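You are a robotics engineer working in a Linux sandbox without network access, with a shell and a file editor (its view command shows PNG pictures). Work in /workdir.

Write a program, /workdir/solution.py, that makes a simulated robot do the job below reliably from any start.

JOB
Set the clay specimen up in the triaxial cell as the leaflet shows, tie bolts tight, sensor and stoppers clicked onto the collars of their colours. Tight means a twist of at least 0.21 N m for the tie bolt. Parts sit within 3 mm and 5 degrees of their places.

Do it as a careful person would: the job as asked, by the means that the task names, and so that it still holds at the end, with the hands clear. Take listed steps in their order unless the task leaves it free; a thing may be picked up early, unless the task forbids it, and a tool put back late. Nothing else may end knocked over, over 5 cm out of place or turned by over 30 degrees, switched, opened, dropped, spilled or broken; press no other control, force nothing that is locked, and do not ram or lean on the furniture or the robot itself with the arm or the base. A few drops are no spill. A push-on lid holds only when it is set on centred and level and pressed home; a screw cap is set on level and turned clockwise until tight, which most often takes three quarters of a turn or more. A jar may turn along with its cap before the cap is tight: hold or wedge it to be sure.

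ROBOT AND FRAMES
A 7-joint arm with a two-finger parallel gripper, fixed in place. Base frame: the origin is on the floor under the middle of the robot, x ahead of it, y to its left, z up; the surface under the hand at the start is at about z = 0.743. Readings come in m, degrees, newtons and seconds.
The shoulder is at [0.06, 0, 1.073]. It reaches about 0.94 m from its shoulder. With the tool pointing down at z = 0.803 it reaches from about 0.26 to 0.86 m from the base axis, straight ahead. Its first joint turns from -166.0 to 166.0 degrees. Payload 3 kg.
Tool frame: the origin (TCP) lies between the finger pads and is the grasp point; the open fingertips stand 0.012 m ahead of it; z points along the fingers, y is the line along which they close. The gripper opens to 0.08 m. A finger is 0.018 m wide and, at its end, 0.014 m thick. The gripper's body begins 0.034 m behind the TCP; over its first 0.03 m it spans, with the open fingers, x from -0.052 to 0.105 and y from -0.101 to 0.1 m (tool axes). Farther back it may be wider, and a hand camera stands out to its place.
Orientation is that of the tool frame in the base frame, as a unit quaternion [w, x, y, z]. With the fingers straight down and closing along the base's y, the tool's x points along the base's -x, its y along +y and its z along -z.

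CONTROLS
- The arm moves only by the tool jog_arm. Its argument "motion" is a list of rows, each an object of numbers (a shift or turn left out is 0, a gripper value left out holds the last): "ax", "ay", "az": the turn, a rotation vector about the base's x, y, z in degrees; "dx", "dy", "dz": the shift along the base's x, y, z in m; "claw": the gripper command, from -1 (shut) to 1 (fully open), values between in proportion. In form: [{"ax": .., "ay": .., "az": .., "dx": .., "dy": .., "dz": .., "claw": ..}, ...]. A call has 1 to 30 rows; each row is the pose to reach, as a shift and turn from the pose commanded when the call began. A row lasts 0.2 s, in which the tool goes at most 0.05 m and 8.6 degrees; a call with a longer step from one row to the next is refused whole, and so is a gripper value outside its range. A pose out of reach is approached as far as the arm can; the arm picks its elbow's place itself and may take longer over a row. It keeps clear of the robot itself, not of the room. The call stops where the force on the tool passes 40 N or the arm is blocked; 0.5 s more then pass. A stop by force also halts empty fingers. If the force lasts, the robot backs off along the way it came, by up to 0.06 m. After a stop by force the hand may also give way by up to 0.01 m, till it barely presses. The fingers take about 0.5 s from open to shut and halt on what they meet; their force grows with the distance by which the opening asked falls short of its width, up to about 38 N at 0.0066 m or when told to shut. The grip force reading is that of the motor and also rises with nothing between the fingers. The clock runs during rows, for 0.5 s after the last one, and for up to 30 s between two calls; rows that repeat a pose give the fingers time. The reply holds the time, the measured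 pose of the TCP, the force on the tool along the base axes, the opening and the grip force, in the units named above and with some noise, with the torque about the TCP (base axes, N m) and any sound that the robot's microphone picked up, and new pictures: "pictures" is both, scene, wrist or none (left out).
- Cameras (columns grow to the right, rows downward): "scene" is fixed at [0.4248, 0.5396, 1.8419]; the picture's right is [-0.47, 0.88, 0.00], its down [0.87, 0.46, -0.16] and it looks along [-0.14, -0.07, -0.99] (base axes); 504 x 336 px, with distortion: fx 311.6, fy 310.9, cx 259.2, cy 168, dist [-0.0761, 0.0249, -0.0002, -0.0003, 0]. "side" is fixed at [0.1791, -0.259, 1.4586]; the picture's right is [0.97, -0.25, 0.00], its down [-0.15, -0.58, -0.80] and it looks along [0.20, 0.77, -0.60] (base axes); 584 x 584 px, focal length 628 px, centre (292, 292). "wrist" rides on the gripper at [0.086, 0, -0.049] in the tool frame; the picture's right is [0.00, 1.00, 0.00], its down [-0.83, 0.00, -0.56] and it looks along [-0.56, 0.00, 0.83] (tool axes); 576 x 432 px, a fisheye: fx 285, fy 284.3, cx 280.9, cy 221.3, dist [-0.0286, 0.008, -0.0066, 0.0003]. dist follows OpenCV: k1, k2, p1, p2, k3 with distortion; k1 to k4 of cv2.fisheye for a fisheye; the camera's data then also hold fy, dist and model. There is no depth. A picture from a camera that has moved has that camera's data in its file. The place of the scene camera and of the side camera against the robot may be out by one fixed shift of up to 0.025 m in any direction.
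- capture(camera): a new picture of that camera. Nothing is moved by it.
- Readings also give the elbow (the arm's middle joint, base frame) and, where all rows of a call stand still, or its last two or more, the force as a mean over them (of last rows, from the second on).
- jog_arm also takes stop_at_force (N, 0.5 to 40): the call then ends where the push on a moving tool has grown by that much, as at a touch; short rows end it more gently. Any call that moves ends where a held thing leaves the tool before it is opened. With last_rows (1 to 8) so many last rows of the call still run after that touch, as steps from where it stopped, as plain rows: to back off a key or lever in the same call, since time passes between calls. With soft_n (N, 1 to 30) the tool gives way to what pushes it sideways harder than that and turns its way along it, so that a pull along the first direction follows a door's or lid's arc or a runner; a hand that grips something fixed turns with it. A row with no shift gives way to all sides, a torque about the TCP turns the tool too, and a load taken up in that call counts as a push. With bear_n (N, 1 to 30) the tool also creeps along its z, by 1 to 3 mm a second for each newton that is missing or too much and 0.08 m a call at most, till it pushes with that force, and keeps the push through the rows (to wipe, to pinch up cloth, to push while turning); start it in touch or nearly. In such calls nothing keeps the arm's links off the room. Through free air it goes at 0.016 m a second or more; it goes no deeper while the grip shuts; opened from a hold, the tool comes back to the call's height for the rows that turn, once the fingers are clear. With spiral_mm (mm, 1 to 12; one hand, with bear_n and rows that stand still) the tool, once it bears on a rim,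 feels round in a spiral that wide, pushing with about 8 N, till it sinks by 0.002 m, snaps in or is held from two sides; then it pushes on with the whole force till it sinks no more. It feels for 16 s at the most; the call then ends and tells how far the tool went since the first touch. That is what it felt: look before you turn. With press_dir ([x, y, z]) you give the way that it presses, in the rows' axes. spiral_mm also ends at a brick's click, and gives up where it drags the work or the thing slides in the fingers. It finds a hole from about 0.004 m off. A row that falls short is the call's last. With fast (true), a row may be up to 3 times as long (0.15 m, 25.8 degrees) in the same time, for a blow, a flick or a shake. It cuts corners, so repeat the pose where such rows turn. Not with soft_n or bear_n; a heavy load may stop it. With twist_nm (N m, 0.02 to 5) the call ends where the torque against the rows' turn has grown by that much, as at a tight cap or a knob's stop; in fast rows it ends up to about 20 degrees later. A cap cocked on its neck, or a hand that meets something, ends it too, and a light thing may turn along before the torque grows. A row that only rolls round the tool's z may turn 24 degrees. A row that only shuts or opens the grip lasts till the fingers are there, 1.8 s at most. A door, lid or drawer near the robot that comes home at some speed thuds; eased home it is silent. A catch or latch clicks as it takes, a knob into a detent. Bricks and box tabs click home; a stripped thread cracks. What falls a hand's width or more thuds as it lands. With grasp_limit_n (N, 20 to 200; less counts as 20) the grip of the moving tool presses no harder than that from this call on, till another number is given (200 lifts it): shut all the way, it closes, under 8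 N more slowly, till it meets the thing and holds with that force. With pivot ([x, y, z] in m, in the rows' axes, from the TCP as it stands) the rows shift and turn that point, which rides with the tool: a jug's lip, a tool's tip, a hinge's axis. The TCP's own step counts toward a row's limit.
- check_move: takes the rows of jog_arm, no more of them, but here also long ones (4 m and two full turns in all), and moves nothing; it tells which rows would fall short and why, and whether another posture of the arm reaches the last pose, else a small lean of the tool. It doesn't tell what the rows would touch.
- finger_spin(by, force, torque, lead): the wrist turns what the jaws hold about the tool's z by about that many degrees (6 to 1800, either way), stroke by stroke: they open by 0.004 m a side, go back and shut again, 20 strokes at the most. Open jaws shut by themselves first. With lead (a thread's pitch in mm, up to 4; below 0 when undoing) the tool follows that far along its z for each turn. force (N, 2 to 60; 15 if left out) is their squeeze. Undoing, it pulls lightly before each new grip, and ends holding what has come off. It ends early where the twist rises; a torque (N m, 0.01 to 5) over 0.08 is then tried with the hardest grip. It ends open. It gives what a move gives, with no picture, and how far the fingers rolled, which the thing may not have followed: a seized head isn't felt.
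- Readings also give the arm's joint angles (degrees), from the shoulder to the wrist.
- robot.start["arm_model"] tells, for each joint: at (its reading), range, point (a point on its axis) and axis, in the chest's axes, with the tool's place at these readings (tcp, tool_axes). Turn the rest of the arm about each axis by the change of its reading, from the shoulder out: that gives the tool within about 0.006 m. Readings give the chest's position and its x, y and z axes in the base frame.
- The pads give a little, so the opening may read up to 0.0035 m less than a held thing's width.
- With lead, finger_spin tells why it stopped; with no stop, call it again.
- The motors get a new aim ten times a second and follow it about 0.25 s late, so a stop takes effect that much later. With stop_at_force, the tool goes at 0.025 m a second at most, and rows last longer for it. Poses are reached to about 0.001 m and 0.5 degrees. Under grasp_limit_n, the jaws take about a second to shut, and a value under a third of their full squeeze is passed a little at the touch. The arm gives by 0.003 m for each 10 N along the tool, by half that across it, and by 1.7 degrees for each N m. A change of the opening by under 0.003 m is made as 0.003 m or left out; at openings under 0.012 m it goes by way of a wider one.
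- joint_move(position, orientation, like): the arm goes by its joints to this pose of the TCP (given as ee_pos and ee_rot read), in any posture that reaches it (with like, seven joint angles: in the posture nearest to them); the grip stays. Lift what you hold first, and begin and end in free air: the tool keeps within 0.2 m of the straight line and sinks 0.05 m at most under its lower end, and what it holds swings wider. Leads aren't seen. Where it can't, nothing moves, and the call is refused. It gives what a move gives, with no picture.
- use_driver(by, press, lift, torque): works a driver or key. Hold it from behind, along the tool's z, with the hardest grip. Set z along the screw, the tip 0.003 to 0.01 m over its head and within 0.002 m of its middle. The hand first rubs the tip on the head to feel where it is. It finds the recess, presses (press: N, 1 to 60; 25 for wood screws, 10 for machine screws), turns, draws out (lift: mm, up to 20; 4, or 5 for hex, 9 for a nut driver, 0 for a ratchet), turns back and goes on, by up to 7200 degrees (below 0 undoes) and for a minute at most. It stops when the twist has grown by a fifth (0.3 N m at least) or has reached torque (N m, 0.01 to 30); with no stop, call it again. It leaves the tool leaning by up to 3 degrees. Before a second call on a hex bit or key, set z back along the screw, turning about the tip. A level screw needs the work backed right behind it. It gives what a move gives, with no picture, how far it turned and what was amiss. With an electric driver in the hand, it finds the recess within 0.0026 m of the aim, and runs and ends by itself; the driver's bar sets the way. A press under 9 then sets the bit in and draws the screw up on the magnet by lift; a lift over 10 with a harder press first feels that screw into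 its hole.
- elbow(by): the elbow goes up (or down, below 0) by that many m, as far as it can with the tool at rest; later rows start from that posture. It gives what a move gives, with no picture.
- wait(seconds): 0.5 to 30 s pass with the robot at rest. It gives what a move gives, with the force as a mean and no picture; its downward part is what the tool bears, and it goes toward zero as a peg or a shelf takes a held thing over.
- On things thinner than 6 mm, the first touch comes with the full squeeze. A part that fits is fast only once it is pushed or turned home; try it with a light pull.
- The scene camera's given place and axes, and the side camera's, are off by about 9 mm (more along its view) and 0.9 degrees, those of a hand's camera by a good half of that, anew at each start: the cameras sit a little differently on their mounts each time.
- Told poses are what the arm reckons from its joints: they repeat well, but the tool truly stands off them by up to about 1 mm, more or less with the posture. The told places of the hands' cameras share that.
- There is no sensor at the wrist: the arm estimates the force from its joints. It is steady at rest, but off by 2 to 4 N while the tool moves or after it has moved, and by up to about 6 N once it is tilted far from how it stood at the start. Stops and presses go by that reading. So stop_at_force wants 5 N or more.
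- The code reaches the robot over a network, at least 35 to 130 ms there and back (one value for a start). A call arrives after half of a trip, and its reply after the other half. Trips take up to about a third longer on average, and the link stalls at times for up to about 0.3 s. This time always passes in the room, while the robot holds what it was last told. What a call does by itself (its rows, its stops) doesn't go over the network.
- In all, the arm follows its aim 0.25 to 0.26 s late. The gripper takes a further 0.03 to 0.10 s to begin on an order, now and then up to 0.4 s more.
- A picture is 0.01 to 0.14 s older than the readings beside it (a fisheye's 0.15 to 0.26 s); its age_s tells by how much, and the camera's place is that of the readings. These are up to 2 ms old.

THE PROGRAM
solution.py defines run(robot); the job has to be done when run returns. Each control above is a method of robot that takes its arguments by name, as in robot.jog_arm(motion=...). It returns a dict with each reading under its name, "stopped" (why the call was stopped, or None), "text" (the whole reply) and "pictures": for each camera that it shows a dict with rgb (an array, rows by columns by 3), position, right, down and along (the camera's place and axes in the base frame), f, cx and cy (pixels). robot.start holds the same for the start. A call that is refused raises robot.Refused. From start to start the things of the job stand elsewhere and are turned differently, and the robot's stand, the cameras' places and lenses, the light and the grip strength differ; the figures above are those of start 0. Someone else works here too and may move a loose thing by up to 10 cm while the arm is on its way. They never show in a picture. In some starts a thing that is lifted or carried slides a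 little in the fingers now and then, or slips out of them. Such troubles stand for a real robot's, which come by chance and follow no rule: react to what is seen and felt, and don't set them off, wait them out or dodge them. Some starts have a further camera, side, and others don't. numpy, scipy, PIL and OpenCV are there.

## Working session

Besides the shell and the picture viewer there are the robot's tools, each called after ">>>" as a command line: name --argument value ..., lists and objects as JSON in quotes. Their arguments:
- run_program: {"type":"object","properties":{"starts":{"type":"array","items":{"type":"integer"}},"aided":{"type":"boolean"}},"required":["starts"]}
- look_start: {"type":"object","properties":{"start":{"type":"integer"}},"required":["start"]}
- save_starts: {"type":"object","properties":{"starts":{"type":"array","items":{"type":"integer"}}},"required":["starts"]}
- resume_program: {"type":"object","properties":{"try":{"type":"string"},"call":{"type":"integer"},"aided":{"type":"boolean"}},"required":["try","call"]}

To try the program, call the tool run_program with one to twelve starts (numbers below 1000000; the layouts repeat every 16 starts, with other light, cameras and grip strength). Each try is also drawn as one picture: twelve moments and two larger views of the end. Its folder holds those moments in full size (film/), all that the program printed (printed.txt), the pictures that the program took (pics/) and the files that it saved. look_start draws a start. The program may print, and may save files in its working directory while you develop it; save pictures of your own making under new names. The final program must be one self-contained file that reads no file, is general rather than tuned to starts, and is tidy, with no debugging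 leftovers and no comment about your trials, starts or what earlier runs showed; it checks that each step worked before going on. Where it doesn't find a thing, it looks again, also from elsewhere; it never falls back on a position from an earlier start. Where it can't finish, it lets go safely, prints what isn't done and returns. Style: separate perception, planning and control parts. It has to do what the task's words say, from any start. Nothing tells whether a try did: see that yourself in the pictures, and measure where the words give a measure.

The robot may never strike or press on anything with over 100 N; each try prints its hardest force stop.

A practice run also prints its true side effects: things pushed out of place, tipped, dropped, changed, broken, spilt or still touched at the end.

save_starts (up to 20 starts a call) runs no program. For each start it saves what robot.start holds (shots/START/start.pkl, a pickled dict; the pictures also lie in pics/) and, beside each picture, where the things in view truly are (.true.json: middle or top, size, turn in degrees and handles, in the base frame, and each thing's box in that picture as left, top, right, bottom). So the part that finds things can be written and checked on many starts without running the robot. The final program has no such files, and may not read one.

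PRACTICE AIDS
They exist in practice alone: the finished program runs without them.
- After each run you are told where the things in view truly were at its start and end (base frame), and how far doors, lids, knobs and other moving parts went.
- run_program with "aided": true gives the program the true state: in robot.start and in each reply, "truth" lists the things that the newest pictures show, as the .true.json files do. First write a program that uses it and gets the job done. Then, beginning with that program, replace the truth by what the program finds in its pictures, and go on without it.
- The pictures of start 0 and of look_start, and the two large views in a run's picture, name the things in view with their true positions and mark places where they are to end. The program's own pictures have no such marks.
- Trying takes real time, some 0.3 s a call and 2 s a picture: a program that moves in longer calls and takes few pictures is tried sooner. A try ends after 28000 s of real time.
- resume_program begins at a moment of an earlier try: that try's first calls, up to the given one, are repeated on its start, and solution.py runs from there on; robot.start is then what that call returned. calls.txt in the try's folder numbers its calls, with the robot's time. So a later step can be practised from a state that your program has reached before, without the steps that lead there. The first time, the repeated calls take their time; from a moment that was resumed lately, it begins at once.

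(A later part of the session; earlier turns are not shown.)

```bash
cd /workdir && cat src/f_scene.py
```

```text
ROUGH_BENCH = 0.743  # as the task gives it
REACH = 0.98
SPREAD = 0.7  # how far from the base the parts are looked for
PLAIN = 0.65  # a match score that leaves no doubt
LIKELY = 0.65  # the share of a sure match score that will do where a thing is expected
SEAT_SLACK = 2.3 * MM, 3.5
LOW_LIFT = 15 * MM


def rests(part, lying):
    """The poses in which a part can rest over a place."""
    if lying:
        body = next((solid for solid in part.shape.solids if solid.colour), part.shape.solids[-1])
        foot = part.shape.solids[0]
        lean = np.degrees(np.arctan2(body.radius - foot.radius, body.bottom)) if body.bottom > 0.05 else 0.0
        return [pose(body.radius * UP, turn(z=yaw) @ turn(y=90 - lean)) @ pose(-(body.bottom + body.top) / 2 * UP)
                for yaw in range(0, 180 if part.reversible else 360, 20 if part.length < 60 else 5)]
    return [pose(rotation=turn(z=yaw)) for yaw in (range(0, 120, 8) if part.shape is HEAD else [0])]


def held_point(part, T, by_ends=False):
    return apply(T, (part.length / 2 if by_ends else part.hold) * MM * UP)


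def is_by_ends(grip):
    """Whether the fingers close along the part's axis. A grip is its pose in the tool's frame."""
    return abs(grip[1, 2]) > 0.7


def span(part, grip):
    """The gap of the fingers when they hold the part."""
    return (part.length if is_by_ends(grip) else part.width) * MM


def squared_up(part, grip):
    """The grip after the flat pads have centred the part between them."""
    axis, point = grip[:3, 2], held_point(part, grip, is_by_ends(grip))
    grip = turned_about(grip, point, aligning(axis, axis * ((0, 1, 0) if is_by_ends(grip) else (1, 0, 1))))
    return shifted(grip, (0, np.sign(point[1]) * part.rim * MM - point[1], 0))


def find_grip(part, grip, views, down):
    """How a part sits in the fingers, from views in the tool's frame, in which `down` is given too.

    One camera hardly tells how far off the part is, so it is taken to slide downward unless it plainly went otherwise.
    """
    pads = pose(part.depth * MM * UP, aligning(UP, down * (1, 0, 1)))
    swing_shows = part.shape is not BALL and not is_by_ends(grip)
    swings = steps_about_zero(40 * swing_shows, np.degrees(MM / part.shape.radius))
    spacing = MM + part.shape.radius / 100

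    def evidence(T, shifts, seen_in):
        found, shown = map(sum, zip(*(edge_support(part.shape, T, shifts, view, (), spacing) for view in seen_in)))
        return found - 0.7 * part.sure * shown

    def fitted(T, sideways):
        slack = (max(sideways / 3, 0.06), 0.3, 3, 2 if part.rim else 0.5, 2, 2)
        T = fit(part.shape, T, views, slack, (4, 3, 2, 1.5, 1, 1), axes=pads)
        return float(evidence(T, np.zeros((1, 3)), views)[0]), T

    merit, grip = fitted(grip, 0)
    for sideways, seen_in, lead in ((0, views, 0.2), (9, views[-1:], 0.4)):
        shifts = MM * grid(steps_about_zero(sideways, 1), [0], np.arange(-5, 16)) @ pads[:3, :3].T
        swung = [turned_about(grip, pads[:3, 3], turn(y=angle)) for angle in swings]
        table = np.array([evidence(T, shifts, seen_in) for T in swung])
        row, column = np.unravel_index(table.argmax(), table.shape)
        other_merit, other = fitted(shifted(swung[row], shifts[column]), sideways)
        note("grip", part.name, None, merit, other_merit, ((other[:3, 3] - grip[:3, 3]) / MM).round(1), angle_between(other[:3, 2], grip[:3, 2]))
        if other_merit > merit + lead * abs(other_merit):
            merit, grip = other_merit, other
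    return grip


class Scene:
    """What the pictures tell about the things on the bench."""

    def __init__(self, tool, wrist_picture):
        self.kinds = cell_parts()
        self.parts = [part for kind in self.kinds.values() for part in kind]
        self.base, self.holder = Thing("cell base", BASE), Thing("parts holder", HOLDER)
        self.leaflet = Thing("leaflet", LEAFLET)
        self.things = [self.base, self.leaflet, self.holder] + self.parts
        self.held = self.grip = None  # the part in the fingers, and its pose in the tool's frame
        self.glances = []  # the latest views of the held part in the tool's frame, each after the tool's pose
        self.bench = ROUGH_BENCH
        self.spots = []  # where parts have stood, so that the bench surely goes on there
        self.told_mounts = [inverse(tool) @ View(wrist_picture).told]
        self.correction = np.eye(4)

    # ---- what is known

    @property
    def lost(self):
        """The things whose place is not known, the plainest first."""
        lost = [thing for thing in self.things if thing.pose is None and thing is not self.held]
        return sorted(lost, key=lambda thing: (thing in self.parts, thing.shape is not HEAD, -thing.sure))

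    @property
    def floor(self):
        """The height under which the hand must not go: it stays over whatever is lost."""
        return self.bench + max([thing.shape.points[:, 2].max() for thing in self.lost], default=0.0)

    @property
    def told_mount(self):
        mounts = np.array(self.told_mounts)
        return pose(mounts[:, :3, 3].mean(0), Rotation.from_matrix(mounts[:, :3, :3]).mean().as_matrix())

    @property
    def mount(self):
        return self.told_mount @ self.correction

    def known(self, without=None):
        return [(thing.shape, thing.pose) for thing in self.things if thing.pose is not None and thing is not without]

    def seats(self, part):
        return [self.base.pose @ pose(MM * np.array(part.seat), turn(z=angle)) for angle in part.turns]

    def nests(self, part):
        """The empty places for a part in the holder."""
        nests = [self.holder.pose @ pose(MM * np.array(place)) for place in HOLDER_PLACES.get(part.shape, ())]
        return [nest for nest in nests if all(distance(nest, T) > 10 * MM for _, T in self.known())]

    @contextlib.contextmanager
    def supposing(self, poses):
        """Lets things stand elsewhere while a plan is weighed."""
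        real = {thing: thing.pose for thing in poses}
        try:
            for thing in poses:
                thing.pose = poses[thing]
            yield
        finally:
            for thing in poses:
                thing.pose = real[thing]

    def before(self, part):
        return self.parts[:self.parts.index(part)]

    def at_turn_of(self, part):
        """Supposes that all the parts before this one sit on their seats."""
        return self.supposing({other: self.seats(other)[0] for other in self.before(part)})

    def lift(self, part, carrier):
        """How far a part has to go straight up to come free."""
        if carrier is self.base:
            return part.rise * MM
        return 0.048 if carrier is self.holder and part.shape is BOLT else LOW_LIFT

    def gaps(self, points):
        return np.min([shape.gap_to(apply(inverse(T), points)) for shape, T in self.known()], axis=0)

    def move(self, thing, T):
        """Gives a thing a new pose, and takes along what it carries."""
        old = thing.last_seen if thing.pose is None else thing.pose
        for part in self.parts:
            if part.carrier is thing:
                part.pose = T @ inverse(old) @ part.pose
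        thing.pose = T

    def lose(self, thing):
        thing.last_seen, thing.pose, thing.carrier = thing.pose, None, None
        if thing in self.parts:
            thing.seated = False

    def take(self, part, view):
        """Notes that the fingers have shut on a part, which may have shifted it on its support."""
        grip = squared_up(part, inverse(view.tool) @ part.pose)
        level = pose(part.depth * MM * UP, aligning(UP, -view.tool[2, :3] * (1, 0, 1)))
        self.held, self.glances = part, []
        self.lose(part)
        self.grip = fit(part.shape, grip, [view.carried_to(np.eye(4), self.known())], (3, 0.3, 0.06, 0.5, 2, 2),
                        (4, 3, 2, 1.5, 1, 1), axes=level)
        note("in hand", part.name, view.tool @ self.grip, -1.0, view.tool @ grip)

    def release(self, T, carrier=None):
        self.held.pose, self.held.carrier = T, carrier
        self.held = self.grip = None

    def view(self, picture, tool, gap):
        view = View(picture)
        self.told_mounts.append(inverse(tool) @ view.told)
        view.pose = view.told @ self.correction
        view.tool = view.told @ inverse(self.told_mount)
        view.cover = [(Shape(*fingers(gap), *PALM), view.tool)]
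        return view

    # ---- searching

    def calibrate(self, views):
        """Finds the base, the bench's height and how the camera sits; tells whether they fit."""
        base = self.base.pose
        if base is None:
            _, base = max((find_base(view, self.bench) for view in views[:2]), key=lambda result: result[0])
        correction, base = calibrate(views, base, self.correction, self.told_mount, self.base.pose is None)
        note("cal", "cell base", base, match_score(BASE, base, views))
        if match_score(BASE, base, views) < self.base.sure or abs(base[2, 3] - ROUGH_BENCH) > 0.03:
            return False
        for thing in self.things:
            if thing.pose is not None:
                thing.pose = raised(thing.pose, base[2, 3] - self.bench)
        self.correction, self.base.pose, self.bench = correction, base, base[2, 3]
        return True

    def places(self, centre, radius):
        """Free places round a centre, on the bench or on the boards that lie on it."""
        places = np.r_[centre[:2], self.bench] + square_of_shifts(radius, 4 * MM)
        local = apply(inverse(self.base.pose), places)
        places = places[(np.linalg.norm(places[:, :2] - centre[:2], axis=1) < radius)
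                        & (np.linalg.norm(places[:, :2], axis=1) < REACH) & (np.abs(local[:, 1]) < 0.36)]
        places[self.gaps(places + 6 * MM * UP) < 0, 2] += 10.5 * MM
        return places[self.gaps(places + 6 * MM * UP) > 3 * MM]

    def search(self, thing, views, radius):
        """Looks for a lost thing within the radius of where it was last seen."""
        if thing in self.parts:
            found = [(*self.measure_near(thing, T, views), carrier) for T, carrier in self.haunts(thing)
                     if flat_distance(T, thing.last_seen) < radius]
            if not any(score > PLAIN for score, _, _ in found):
                found.append((*self.likeliest(thing, views, self.places(thing.last_seen[:3, 3], radius)), None))
        else:
            found = [(*find_moved(thing.shape, thing.last_seen, views), None)]
        score, T, carrier = max(found, key=lambda result: result[0])
        note("search", thing.name, T, score, carrier and carrier.name, [round(f[0], 2) for f in found])
        if score > thing.sure:
            self.move(thing, T)
            thing.carrier = carrier
            self.spots.append(T[:2, 3])

    def haunts(self, part):
        """The places off the bench into which a part may have fallen, as (pose, carrier)."""
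        haunts = [(nest, self.holder) for nest in self.nests(part)]
        if part.seat and all(other.seated for other in self.before(part)):
            haunts.append((raised(self.seats(part)[0], max(part.lip - 5, 0) * MM), self.base))
        return haunts

    def likeliest(self, part, views, places):
        """The best match for a part that stands or lies at one of the places, as (score, pose)."""
        found = [(0.0, None)]
        mostly_lies = part in self.kinds["plugs"]
        for lying in (mostly_lies, not mostly_lies)[:1 + part.rolls]:
            if found[0][0] < 1.25 * part.sure:
                found += candidates(part.shape, rests(part, lying), places, views, self.known())
                found.sort(key=lambda result: -result[0])
        note("likeliest", part.name, found[0][1], found[0][0], *found[1:2][0] if found[1:] else ())
        return found[0]

    def find_furnishings(self, views):
        """Finds the leaflet, and the holder with the parts in it."""
        if self.leaflet.pose is None:
            score, T = find_leaflet(views, self.base.pose)
            self.leaflet.pose = T if score > self.leaflet.sure else None
        if self.holder.pose is None and self.holder.last_seen is None:
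            places = self.places(self.base.pose[:3, 3], SPREAD)
            score, T = find_holder(places[places[:, 2] < self.bench + MM], views, self.known())
            if score > self.holder.sure:
                self.holder.pose = T
                self.read_holder(views)

    def read_holder(self, views):
        parts = [part for part in self.parts if part.shape in HOLDER_PLACES]
        for part in parts:
            part.pose, part.carrier = self.nests(part)[0], self.holder
        for part in parts:
            near = best_views(views, part.pose[:3, 3], 4) or views
            if part.shape is not BALL and not self.confirm(part, near, near):
                self.lose(part)

    def guess(self, views):
        """Notes for each lost part where on the whole bench a closer look is most worth while."""
        parts = self.lost
        for part in parts:
            score, T = self.likeliest(part, views, self.places(self.base.pose[:3, 3], SPREAD))
            part.pose = T if score > LIKELY * part.sure else None
        for part in parts:
            self.lose(part)

    def read_collars(self, views):
        """Gives each stopper and the sensor the collar of its colour as its seat."""
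        ring = np.array([9.5 * direction(angle) for angle in range(0, 360, 30)])

        def likeness(part, collar):
            points = apply(self.base.pose, MM * (ring + (*collar, 30.3)))
            return sum(sample(view.colours[part.shape.solids[1].colour], view.project(points)).mean()
                       for view in best_views(views, points[0], 4))

        plugs = self.kinds["plugs"]
        for part, collar in zip(plugs, max(itertools.permutations(COLLARS),
                                           key=lambda order: sum(map(likeness, plugs, order)))):
            part.seat = (*collar, 31.5)

    # ---- close looks

    def missing(self, view):
        """The things that the view would show plainly at their places, but does not."""
        gone = []
        for thing in [self.base] if self.held else self.things:
            if thing.pose is None or thing.carrier is self.base or thing.shape is BALL:
                continue
            others = self.known(thing)
            near = view.pixel_size(thing.pose[:3, 3]) < 1.6 * MM
            if near and share_shown(thing.shape, thing.pose, view, others) > 0.6:
                score, _ = best_match(thing.shape, [thing.pose], square_of_shifts(3 * MM, 0.75 * MM), [view], others)
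                note("watch", thing.name, None, score)
                if score < 0.4 * thing.sure:
                    gone.append(thing)
        return gone

    def confirm(self, part, views, proofs, reach=6 * MM):
        """Measures a part anew near where it is taken to be, and tells whether the proofs show it there."""
        others = self.known(part)
        _, T = best_match(part.shape, [part.pose], square_of_shifts(reach, MM), views, others)
        upright = (20, 20, 1 if part.shape is BALL else 0.1, FIXED, FIXED, 10)
        T = fit(part.shape, T, views, LEANING if part.shape is BOLT and part.carrier else upright, hidden_by=others)
        score = match_score(part.shape, T, proofs, others)
        note("confirm", part.name, T, score)
        if score > LIKELY * part.sure:
            part.pose = T
        return score > LIKELY * part.sure

    def measure_near(self, part, near, views):
        """The best match for a part that is a few millimetres off a pose in any way, as (score, pose)."""
        others, side = self.known(part), steps_about_zero(6 * MM, 1.5 * MM)
        _, T = best_match(part.shape, [near], grid(side, side, side[3:]), views, others)
        T = fit(part.shape, T, views, ANY_WAY, hidden_by=others, axes=pose(held_point(part, near)))
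        sunk = T[2, 3] < near[2, 3] - 3 * MM  # then it is the support that matches
        return 0.0 if sunk else match_score(part.shape, T, views, others), T

    def follow_base(self, views, least_shift=0.0):
        """Measures the base anew, in case it has been nudged."""
        others = self.known(self.base)
        T = fit(BASE, self.base.pose, views, reaches=(5, 3, 2, 1.5, 1, 1), hidden_by=others)
        note("base", "cell base", T, match_score(BASE, T, views, others), self.base.pose)
        if match_score(BASE, T, views, others) > self.base.sure and distance(T, self.base.pose) > least_shift:
            self.move(self.base, T)

    def check_seat(self, part, views):
        """Measures a part that was left on its seat, and notes whether it sits there."""
        score, T = self.measure_near(part, part.pose, views)
        shift, twist = held_point(part, T) - held_point(part, part.pose), turn_vector(T[:3, :3] @ part.pose[:3, :3].T)
        note("seat", part.name, T, score, (shift / MM).round(1), np.linalg.norm(twist))
        part.seated = bool((np.linalg.norm([shift, twist], axis=1) < SEAT_SLACK).all())
        if score < LIKELY * part.sure:
            self.lose(part)
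        elif not part.seated:
            part.pose = T

    def gauge_bolt(self, bolt, view):
        """How far a tie bolt has gone into its thread."""
        others, seat = self.known(bolt), self.seats(bolt)[0]
        _, T = best_match(BOLT, [seat], grid([0.0], [0.0], np.arange(-10, 6, 0.5) * MM), [view], others)
        T = fit(BOLT, T, [view], (0.1, 0.1, 5, FIXED, FIXED, FIXED), hidden_by=others)
        note("gauge", bolt.name, T, match_score(BOLT, T, [view], others), seat)
        bolt.pose = at_height(seat, T[2, 3])
        return seat[2, 3] - T[2, 3]

    def measure_grip(self, view):
        """Measures how the held part sits in the fingers, by this view and the last ones from near by."""
        self.glances = [glance for glance in self.glances[-2:] if distance(glance[0], view.tool) < 0.06]
        self.glances.append((view.tool, view.carried_to(np.eye(4), self.known())))
        before = self.grip
        self.grip = find_grip(self.held, self.grip, [glance[1] for glance in self.glances], -view.tool[2, :3])
        note("in hand", self.held.name, view.tool @ self.grip, match_score(self.held.shape, self.grip, [self.glances[-1][1]]), view.tool @ before)
        view.cover.append((self.held.shape, view.tool @ self.grip))
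```

```bash
cd /workdir && cat src/g_plan.py src/h_arm.py
```

```text
# ======================================================================================
# Planning
# ======================================================================================

FREE = 25 * MM  # the clearance at which the hand counts as in free air
TIGHT = 14 * MM
AMPLE = 40 * MM
PLAY = 12 * MM  # how much wider than a part the fingers are on their way to and from it
MOST_LEAN = 60.0  # of the hand
JOINT_MARGIN = 6.0
MAST = (-0.17, 0.18)  # the pole on the robot's own stand
LEAST_BEND = 30.0  # of the elbow: the arm is at full stretch just under this


class Kinematics:
    """The arm's joints, from the robot's own description. Postures come in rows of seven."""

    def __init__(self, start):
        model = start["arm_model"]
        chest = pose(start["chest position"], np.array(start["chest axes"]).T)
        self.zero = np.array(model["at"], float)
        self.low, self.high = np.array(model["range"], float).T
        self.low[3] = max(self.low[3], LEAST_BEND)
        self.middle = (self.low + self.high) / 2
        self.points = apply(chest, model["point"])
        self.axes = unit(np.array(model["axis"]) @ chest[:3, :3].T)
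        self.crosses = np.cross(np.eye(3), self.axes[:, None])
        tool_axes = Rotation.from_matrix(np.array(model["tool_axes"]).T).as_matrix()
        self.tool = chest @ pose(model["tcp"], tool_axes)
        self.shoulder = self.points[0]

    def forward(self, postures):
        """The tool's rotation and place, and a point on each joint's axis with that axis."""
        R, p = np.tile(np.eye(3), (len(postures), 1, 1)), 0.0
        points, axes = np.empty((2, len(postures), 7, 3))
        for i, K in enumerate(self.crosses):
            points[:, i], axes[:, i] = R @ self.points[i] + p, R @ self.axes[i]
            change = np.radians(postures[:, i] - self.zero[i])[:, None, None]
            R = R @ (np.eye(3) + np.sin(change) * K + (1 - np.cos(change)) * (K @ K))
            p = points[:, i] - R @ self.points[i]
        return R @ self.tool[:3, :3], R @ self.tool[:3, 3] + p, points, axes

    def tool_pose(self, joints):
        R, p, _, _ = self.forward(joints[None])
        return pose(p[0], R[0])

    def links(self, joints):
        """The middles and radii of balls that cover the wrist and the forearm."""
        _, _, (points,), (axes,) = self.forward(joints[None])
        shares = grid([0, 0.15, 0.3, 0.45, 0.6, 0.8, 1], [-1, 0, 1])
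        sideways = 0.072 * shares[:, 1:] * (1 - shares[:, :1]) * axes[5]
        return points[5] + shares[:, :1] * (points[3] - points[5]) + sideways, 0.062 + 0.05 * shares[:, 0]

    def bearing(self, point):
        return heading(np.asarray(point)[:2] - self.shoulder[:2])

    def margin(self, postures):
        return np.minimum(postures - self.low, self.high - postures).min(-1)

    def mast_gap(self, postures):
        points = self.forward(postures)[2]
        elbow = np.stack([points[:, 2], points[:, 3], (points[:, 3] + points[:, 4]) / 2], axis=1)
        return np.linalg.norm(elbow[..., :2] - MAST, axis=2).min(1)

    def solve(self, goal, seeds):
        """The postures near the seeds that reach the goal, clear of the joints' ends and the mast."""
        postures = np.array(seeds, float)
        for _ in range(25):
            R, p, points, axes = self.forward(postures)
            twist = 0.5 * np.cross(R, goal[:3, :3], axis=-2).sum(-1)
            error = np.c_[goal[:3, 3] - p, 0.3 * twist]
            there = np.linalg.norm(error, axis=1) < 3e-4
            if there.all():
                break
            J = np.concatenate([np.cross(axes, p[:, None] - points), 0.3 * axes], axis=2)
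            step = np.degrees(J @ np.linalg.solve(J.swapaxes(1, 2) @ J + 1e-4 * np.eye(6), error[..., None]))[..., 0]
            step *= 25.0 / np.maximum(np.abs(step).max(1, keepdims=True), 25.0)
            postures = self.middle + wrap(postures + step - self.middle)
        return postures[there & (self.mast_gap(postures) > 0.17) & (self.margin(postures) > JOINT_MARGIN)]

    def follow(self, goal, joints):
        """The posture that the arm comes to on a short way from these joints, or None."""
        return next(iter(self.solve(goal, [joints])), None)

    def strain(self, joints):
        return abs(joints[2]) / 40 + abs(joints[4]) / 120 + max(0.0, 25 - self.margin(joints)) / 10

    def postures(self, goal):
        """The postures that reach the goal, the easiest first."""
        bearing = self.bearing(apply(goal, (0, 0, -0.2)))
        roll = bearing - heading(goal[:3, 1]) + 90
        seeds = [(bearing - 0.6 * swing, 35, swing, 100, twist, 45, roll - twist)
                 for swing in (0, 35, -35) for twist in (0, 70, -70, 135, -135)]
        return sorted((joints for joints in self.solve(goal, seeds) if abs(joints[2]) < 75), key=self.strain)


@functools.cache
def finger_skin(gap):
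    return Shape(*fingers(gap)).skin(5 * MM)


class Room:
    """The things to keep clear of, for one gap of the fingers and perhaps a load in them."""

    BODY = Shape(*PALM, *WRIST).skin(12 * MM)

    def __init__(self, arm, floor, things, gap, load=None):
        self.arm, self.floor = arm, floor
        self.things = [(shape, inverse(T), apply(T, shape.middle)) for shape, T in things]
        self.tips = finger_skin(round(gap, 3))
        self.load = self.tips if load is None else load

    def gap(self, points, radii=0.0):
        radii = np.broadcast_to(radii, len(points))
        least = min(AMPLE, (points[:, 2] - radii).min() - self.floor)
        for shape, back, middle in self.things:
            near = np.linalg.norm(points - middle, axis=1) - radii < shape.radius + max(least, 0)
            if near.any():
                least = min(least, (shape.gap_to(apply(back, points[near])) - radii[near]).min())
        return float(least)

    def finger_clearance(self, tool):
        return self.gap(apply(tool, self.tips))

    def body_clearance(self, tool, joints=None):
        body = self.gap(apply(tool, self.BODY))
        return body if joints is None else min(body, self.gap(*self.arm.links(joints)))

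    def clearances(self, tool, joints):
        return np.array([self.body_clearance(tool, joints), self.finger_clearance(tool),
                         self.gap(apply(tool, self.load))])


@dataclass
class Stance:
    """A pose of the tool with the posture for it."""

    tool: np.ndarray
    joints: np.ndarray
    cost: float = 0.0  # how awkward it is


@dataclass
class Grasp:
    """How the hand is held to take a part: across it, at one side of its rim, or by its ends."""

    yaw: float
    pitch: float = 0.0
    side: int = 0
    by_ends: bool = False


class Planner:
    """Chooses grasps, viewpoints and the ways between them. It moves nothing."""

    def __init__(self, start, scene):
        self.arm, self.scene = Kinematics(start), scene
        self.variety = 0  # grows with each setback, so that a step is not tried the same way again
        self.dice = np.random.default_rng(0)

    def whim(self):
        return self.variety * self.dice.random()

    def room(self, gap, without=None, grip=None):
        """The room round the hand; with a grip, the part left out is the load."""
        load = None if grip is None else apply(grip, without.shape.points)
        return Room(self.arm, self.scene.floor, self.scene.known(without), gap, load)

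    def inward(self, tool):
        return -direction(self.arm.bearing(tool[:3, 3]))

    # ---- ways

    def way_out(self, stance, room):
        """The stance in free air at the end of a straight way from this one, or None."""
        first = room.clearances(stance.tool, stance.joints)
        if first.min() >= FREE:
            return stance
        back, inward = -stance.tool[:3, 2], self.inward(stance.tool)
        ways = [UP, back, UP + 0.5 * inward, UP + 2 * inward] + [UP + 0.6 * direction(a) for a in range(0, 360, 45)]
        for way in unit(np.array(ways)):
            joints = stance.joints
            for length in np.arange(0.01, 0.3, 0.01):
                tool = shifted(stance.tool, length * way)
                joints = self.arm.follow(tool, joints)
                if joints is None:
                    break
                gaps = room.clearances(tool, joints)
                if (gaps < np.minimum(first, 5 * MM) - 0.7 * MM).any():
                    break
                if gaps.min() >= FREE:
                    return Stance(tool, joints)
        return None

    def stopovers(self, stance):
        """The stance's posture, and postures over it: straight up, drawn in, or raised by the shoulder."""
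        stops = [stance.joints]
        for height in self.scene.bench + np.arange(0.12, 0.55, 0.08):
            if height > stance.tool[2, 3]:
                tools = [shifted(at_height(stance.tool, height), pull * self.inward(stance.tool))
                         for pull in (0.0, 0.06, 0.12, 0.2)]
                stops += [joints for tool in tools for joints in self.arm.solve(tool, [stance.joints])][:2]
        return stops + [stance.joints - by * np.array([0, 1, 0, 0.2, 0, 0, 0]) for by in (12, 24, 36)]

    def swing_clearance(self, start, end, room):
        """The least clearance on a swing; its first and last steps may be a little tighter."""
        postures = np.linspace(start, end, int(np.abs(end - start).max() / 2) + 3)
        off_mast = self.arm.mast_gap(postures)
        if off_mast.min() < min(off_mast[0], 0.17) - 0.03 or self.arm.margin(end) < 0:
            return 0.0
        least = AMPLE
        for step in sorted(range(len(postures)), key=lambda step: step % 8):
            gap = room.clearances(self.arm.tool_pose(postures[step]), postures[step]).min()
            least = min(least, gap / (0.7 if min(step, len(postures) - 1 - step) < 4 else 1))
            if least < TIGHT:
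                break
        return least

    def route(self, start, end, room):
        """The postures to swing through between two stances in free air."""
        def length(way):
            tools = [self.arm.tool_pose(joints) for joints in way]
            return sum(distance(A, B) + angle_between(A[:3, 2], B[:3, 2]) / 100 for A, B in zip(tools, tools[1:]))

        @functools.cache
        def clearance(a, b):
            return self.swing_clearance(np.array(a), np.array(b), room)

        ways = sorted(([start.joints, up, down, end.joints]
                       for up, down in itertools.product(self.stopovers(start), self.stopovers(end))), key=length)
        for wanted, way in itertools.product((FREE, TIGHT), ways):
            legs = [(a, b) for a, b in zip(way, way[1:]) if a is not b]
            if all(clearance(tuple(a), tuple(b)) >= wanted for a, b in legs[-1:] + legs[:-1]):
                return [joints for a, b in legs for joints in self.pieces(a, b)]
        raise Failure("there is no clear way for the hand")

    @staticmethod
    def pieces(start, end):
        return np.linspace(start, end, int(np.abs(end - start)[:6].max() / 40) + 2)[1:]

    # ---- viewpoints

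    def viewpoint(self, point, yaw, pitch, away, room, hidden_by=()):
        """A stance in free air from which the camera sees the point, as near the wish as can be."""
        changes = itertools.product(range(-180, 180, 15), (0, 10, 20, 30, -10), (0, 0.04, 0.08, 0.15), (0, 12, 24))
        scales = np.array([30, 10, 0.05, 12])
        changes = sorted(changes, key=lambda change: (np.abs(change) / scales).sum() + self.whim())
        for more_yaw, more_pitch, farther, aside in changes[:900]:
            R = hand_rotation(yaw + more_yaw, pitch + more_pitch)
            sight = R @ self.scene.mount[:3, :3] @ turn(x=aside)[:, 2]
            eye = point - (away + farther) * sight
            tool = pose(eye - R @ self.scene.mount[:3, 3], R)
            if room.clearances(tool, None).min() < FREE or is_hidden(point[None], eye, hidden_by)[0]:
                continue
            for joints in self.arm.postures(tool)[:1]:
                if self.arm.strain(joints) < 2.5 and room.body_clearance(tool, joints) >= FREE:
                    return Stance(tool, joints)
        return None

    # ---- grasps

    def cramp(self, tool, room, rise):
        """A cost for how tight the hand's place is, there and on its way up; infinite if it hits."""
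        tools = [raised(tool, height) for height in np.linspace(0, rise, int(rise / 0.04) + 2)]
        tips = min(room.finger_clearance(T) for T in tools)
        body = min(room.body_clearance(T) for T in tools) if tips > 0.5 * MM else 0
        return np.inf if body < 1.5 * MM else 20 * MM / body + 1.5 * MM / tips

    def stance(self, tool, empty, loaded, rise):
        """A stance at the tool pose that the hand can reach and leave both empty and loaded."""
        for joints in self.arm.postures(tool)[:4]:
            above = self.arm.follow(raised(tool, rise), joints)
            if (above is not None and empty.gap(*self.arm.links(joints)) > 8 * MM
                    and self.way_out(Stance(tool, joints), empty)
                    and self.way_out(Stance(raised(tool, rise), above), loaded)):
                return Stance(tool, joints)
        return None

    def best_stances(self, options, part, rise):
        """Of (cost, tool, part's pose), the stances that work, cheapest first, each with its number.

        With no rise, the part is not carried.
        """
        queue = [(option[0] + self.whim(), number, 0) for number, option in enumerate(options)]
        heapq.heapify(queue)
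        others = self.scene.known(part)
        room = functools.partial(Room, self.arm, self.scene.floor)
        while queue:
            cost, number, stage = heapq.heappop(queue)
            _, tool, T = options[number]
            grip = inverse(tool) @ T
            if stage == 0:
                upright = angle_between(tool[:3, 2], -UP) < MOST_LEAN
                cost += self.cramp(tool, room(others, span(part, grip) + PLAY), rise) if upright else np.inf
            elif stage == 1:
                cost += min(map(self.arm.strain, self.arm.postures(tool)), default=np.inf)
            else:
                empty = room(others + [(part.shape, T)], span(part, grip) + PLAY)
                loaded = room(others, span(part, grip), apply(grip, part.shape.points)) if rise else empty
                stance = empty.clearances(tool, None).min() > 0.5 * MM and self.stance(tool, empty, loaded, rise)
                if stance:
                    yield Stance(tool, stance.joints, cost), number
                continue
            if np.isfinite(cost):
                heapq.heappush(queue, (cost, number, stage + 1))

    def grasp_pose(self, part, grasp):
        """The tool's pose for a grasp; the hand is set square to the axis of a lying part."""
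        T = part.pose
        R = hand_rotation(grasp.yaw + is_lying(T) * wrap(heading(T[:3, 2]) - grasp.yaw, 90), grasp.pitch)
        point = held_point(part, T, grasp.by_ends)
        return self.off_bench(pose(point + MM * (grasp.side * part.rim * R[:, 1] - part.depth * R[:, 2]), R))

    def off_bench(self, tool):
        """The tool's pose, raised if need be till the fingertips clear the bench."""
        return raised(tool, max(0.0, self.scene.bench + 1.5 * MM - apply(tool, finger_skin(0))[:, 2].min()))

    def takings(self, part, grasps, lift):
        """Stances for taking the part, the best first, each with its grasp."""
        bearing = self.arm.bearing(part.pose[:3, 3])
        options = [(abs(grasp.pitch - grasps[0].pitch) / 10 + abs(wrap(grasp.yaw - bearing)) / 360 + grasp.by_ends,
                    self.grasp_pose(part, grasp), part.pose) for grasp in grasps]
        return ((stance, grasps[number]) for stance, number in self.best_stances(options, part, lift))

    def settings(self, part, grip, places, rise):
        """Stances for setting the held part at the places, the best first, each with its place."""
        options = [(0.0, tool, tool @ grip) for tool in (self.off_bench(place @ inverse(grip)) for place in places)]
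        return ((stance, places[number]) for stance, number in self.best_stances(options, part, rise))

    def seating(self, part, grip):
        return next(self.settings(part, grip, self.scene.seats(part), part.rise * MM), None)

    def taking_for_seat(self, part):
        """A stance and a grasp with which the part can also be set on its seat, or None."""
        tried = set()
        for stance, grasp in self.takings(part, raising_grasps(part), self.scene.lift(part, part.carrier)):
            likeness = grasp.pitch, grasp.side, grasp.yaw % (360 / len(part.turns))
            if likeness not in tried and self.seating(part, inverse(stance.tool) @ part.pose):
                return stance, grasp
            tried.add(likeness)
        return None

    def taking(self, part):
        """A stance and a grasp that suit the part's seat, or else for putting it down elsewhere; or None."""
        return self.taking_for_seat(part) or self.taking_aside(part)

    def taking_aside(self, part):
        return next(self.takings(part, plain_grasps(part), self.scene.lift(part, part.carrier)), None)

    # ---- making room

    def will_be_hemmed_in(self, part):
        """Whether the growing cell will leave the hand no room at the part."""
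        with self.scene.at_turn_of(part):
            return flat_distance(part.pose, self.scene.base.pose) < 0.2 and not self.taking(part)

    def hems_in(self, other, part):
        with self.scene.supposing({other: raised(other.pose, -1.0)}):
            return bool(self.taking(part))

    def next_pick(self, part):
        """What to take at a part's turn, as (part, stance, grasp): itself, or one that has to make room."""
        plan = self.taking(part)
        loose = [other for other in self.scene.parts if other.carrier is None and other is not part]
        for other in sorted(loose, key=lambda other: distance(other.pose, part.pose)):
            if self.will_be_hemmed_in(other) if plan else self.hems_in(other, part):
                aside = self.taking_aside(other)
                if aside:
                    return other, *aside
        if plan is None:
            raise Failure(f"the hand has no room at the {part.name}")
        return part, *plan

    def free_spots(self, part):
        """Spots between those where parts have stood, the roomiest and handiest first."""
        scene = self.scene
        corners = np.array(scene.spots)
        spots = np.unique(np.round((corners[:, None] + 2 * corners).reshape(-1, 2) / 0.06), axis=0) * 0.02
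        spots = np.c_[spots, np.full(len(spots), scene.bench)]
        off_cell = np.linalg.norm(spots - scene.base.pose[:3, 3], axis=1) - 0.12
        room = np.minimum(scene.gaps(spots + 8 * MM * UP), off_cell)
        costs = (0.4 / np.maximum(room - part.shape.radius / 2, MM)
                 + np.abs(np.linalg.norm((spots - self.arm.shoulder)[:, :2], axis=1) - 0.55) / 0.1
                 + np.linalg.norm(spots - part.last_seen[:3, 3], axis=1) / 0.3)
        chosen = []
        for spot in spots[np.argsort(costs + [self.whim() for _ in costs])]:
            if all(np.linalg.norm(spot - other) > 0.05 for other in chosen):
                chosen.append(spot)
        return chosen[:8]

    def cost_of_place(self, part, place):
        """How awkward a part will be to take from there; infinite if it hems in one that comes before it."""
        scene = self.scene
        with scene.supposing({part: place}):
            with scene.at_turn_of(part):
                plan = self.taking_for_seat(part)
            sooner = [other for other in scene.before(part)
                      if not other.seated and flat_distance(other.pose, place) < 0.45]
            return plan[0].cost if plan and (part.length < 60 or all(map(self.taking, sooner))) else np.inf

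    def nesting(self, part, grip):
        """A stance and a place in the holder for the held part, or None."""
        places = [nest @ pose(rotation=turn(z=yaw)) for nest in self.scene.nests(part) for yaw in part.turns]
        return next(self.settings(part, grip, places, self.scene.lift(part, self.scene.holder)), None)

    def parking(self, part, grip):
        """A stance and a free place on the bench for the held part, or None."""
        lying = is_lying(part.last_seen)
        turned = rests(part, True) if lying else [pose(rotation=turn(z=yaw)) for yaw in range(0, 360, 30)]
        plans = []
        for spot in self.free_spots(part):
            settings = self.settings(part, grip, [shifted(rest, spot) for rest in turned], LOW_LIFT)
            plans += [(stance.cost + self.cost_of_place(part, place), stance, place)
                      for stance, place in itertools.islice(settings, 12 if lying else 1)]
            if any(np.isfinite(plan[0]) for plan in plans):
                break
        return min(plans, key=lambda plan: plan[0])[1:] if plans else None


def plain_grasps(part):
    """The grasps from above, the upright ones first."""
    pitches, sides = (0, 10, -10, 20, -20, 30, -30, 40), (1, -1) if part.rim else (0,)
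    if not is_lying(part.pose):
        return [Grasp(*choice) for choice in itertools.product(range(0, 360, 15), pitches, sides)]
    return [Grasp(heading(part.pose[:3, 2]) + angle, pitch, side, angle % 180 > 0)
            for angle, pitch, side in itertools.product(range(0, 360, 90 if part.length < 60 else 180), pitches, sides)]


def raising_grasps(part):
    """The grasps for standing the part up: a lying one is taken aslant, and the hand then leans the other way."""
    if not is_lying(part.pose):
        return plain_grasps(part)
    sides = (1, -1) if part.rim else (0,)
    return [Grasp(heading(part.pose[:3, 2]), pitch, side) for pitch in (-52, -48) for side in sides]


# ======================================================================================
# Control
# ======================================================================================

WIDE_OPEN = 0.08
ROW_TIME = 0.2
MOST_ROWS = 30


class Arm:
    """The robot's controls, with its latest readings."""

    def __init__(self, robot):
        self.robot = robot
        self.reply = robot.start

    @property
    def tool(self):
        w, x, y, z = self.reply["ee_rot"]
        return pose(self.reply["ee_pos"], Rotation.from_quat([x, y, z, w]).as_matrix())

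    @property
    def stance(self):
        return Stance(self.tool, np.array(self.reply["joint angles"], float))

    @property
    def gap(self):
        return self.reply["finger_gap"]

    @property
    def stopped(self):
        return self.reply["stopped"]

    @property
    def push(self):
        """How hard the tool presses down."""
        return self.reply["ft_force"][2]

    @property
    def give(self):
        """How far that push has bent the arm."""
        return max(self.push, 0.0) * 0.25 * MM

    @property
    def heard_click(self):
        return any(sound in (self.reply.get("heard") or "") for sound in ("snap", "click"))

    def holds(self, width):
        """Whether the shut fingers have halted on something about that wide."""
        return max(width - 5 * MM, 1.2 * MM) < self.gap < width + 4 * MM

    def call(self, control, **arguments):
        try:
            self.reply = getattr(self.robot, control)(**arguments)
        except self.robot.Refused as refusal:
            raise Failure(f"{control} was refused: {refusal}") from refusal

    def line(self, goal, speed=0.12, **options):
        """Goes straight to a pose; tells whether it got there without a stop."""
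        way = np.r_[goal[:3, 3] - self.tool[:3, 3], turn_vector(goal[:3, :3] @ self.tool[:3, :3].T)]
        count = 1 + int(max(np.linalg.norm(way[:3]) / (speed * ROW_TIME), np.linalg.norm(way[3:]) / 6))
        for done in range(0, count, MOST_ROWS):
            rows = [dict(zip(("dx", "dy", "dz", "ax", "ay", "az"), (way * (row + 1) / count).tolist()))
                    for row in range(min(MOST_ROWS, count - done))]
            self.call("jog_arm", motion=rows, **options)
            if self.stopped:
                return False
        return True

    def swing(self, tool, joints):
        x, y, z, w = Rotation.from_matrix(tool[:3, :3]).as_quat().tolist()
        self.call("joint_move", position=tool[:3, 3].tolist(), orientation=[w, x, y, z], like=joints.tolist())
        return not self.stopped

    def set_gap(self, gap):
        self.call("jog_arm", motion=[{"claw": float(np.clip(2 * gap / WIDE_OPEN - 1, -1, 1))}] * 4)

    def shut(self, force):
        self.call("jog_arm", motion=[{"claw": -1.0}] * 4, grasp_limit_n=force)

    def screw(self, by, torque):
        """Turns what lies between the fingers clockwise; tells whether it came to the torque."""
        self.call("finger_spin", by=by, force=20, torque=torque, lead=THREAD_PITCH)
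        return "torque asked" in (self.stopped or "")

    def picture(self, camera="wrist"):
        self.call("jog_arm", motion=[{"dz": 0.0}] * 2, pictures=camera)
        return self.reply["pictures"][camera]
```

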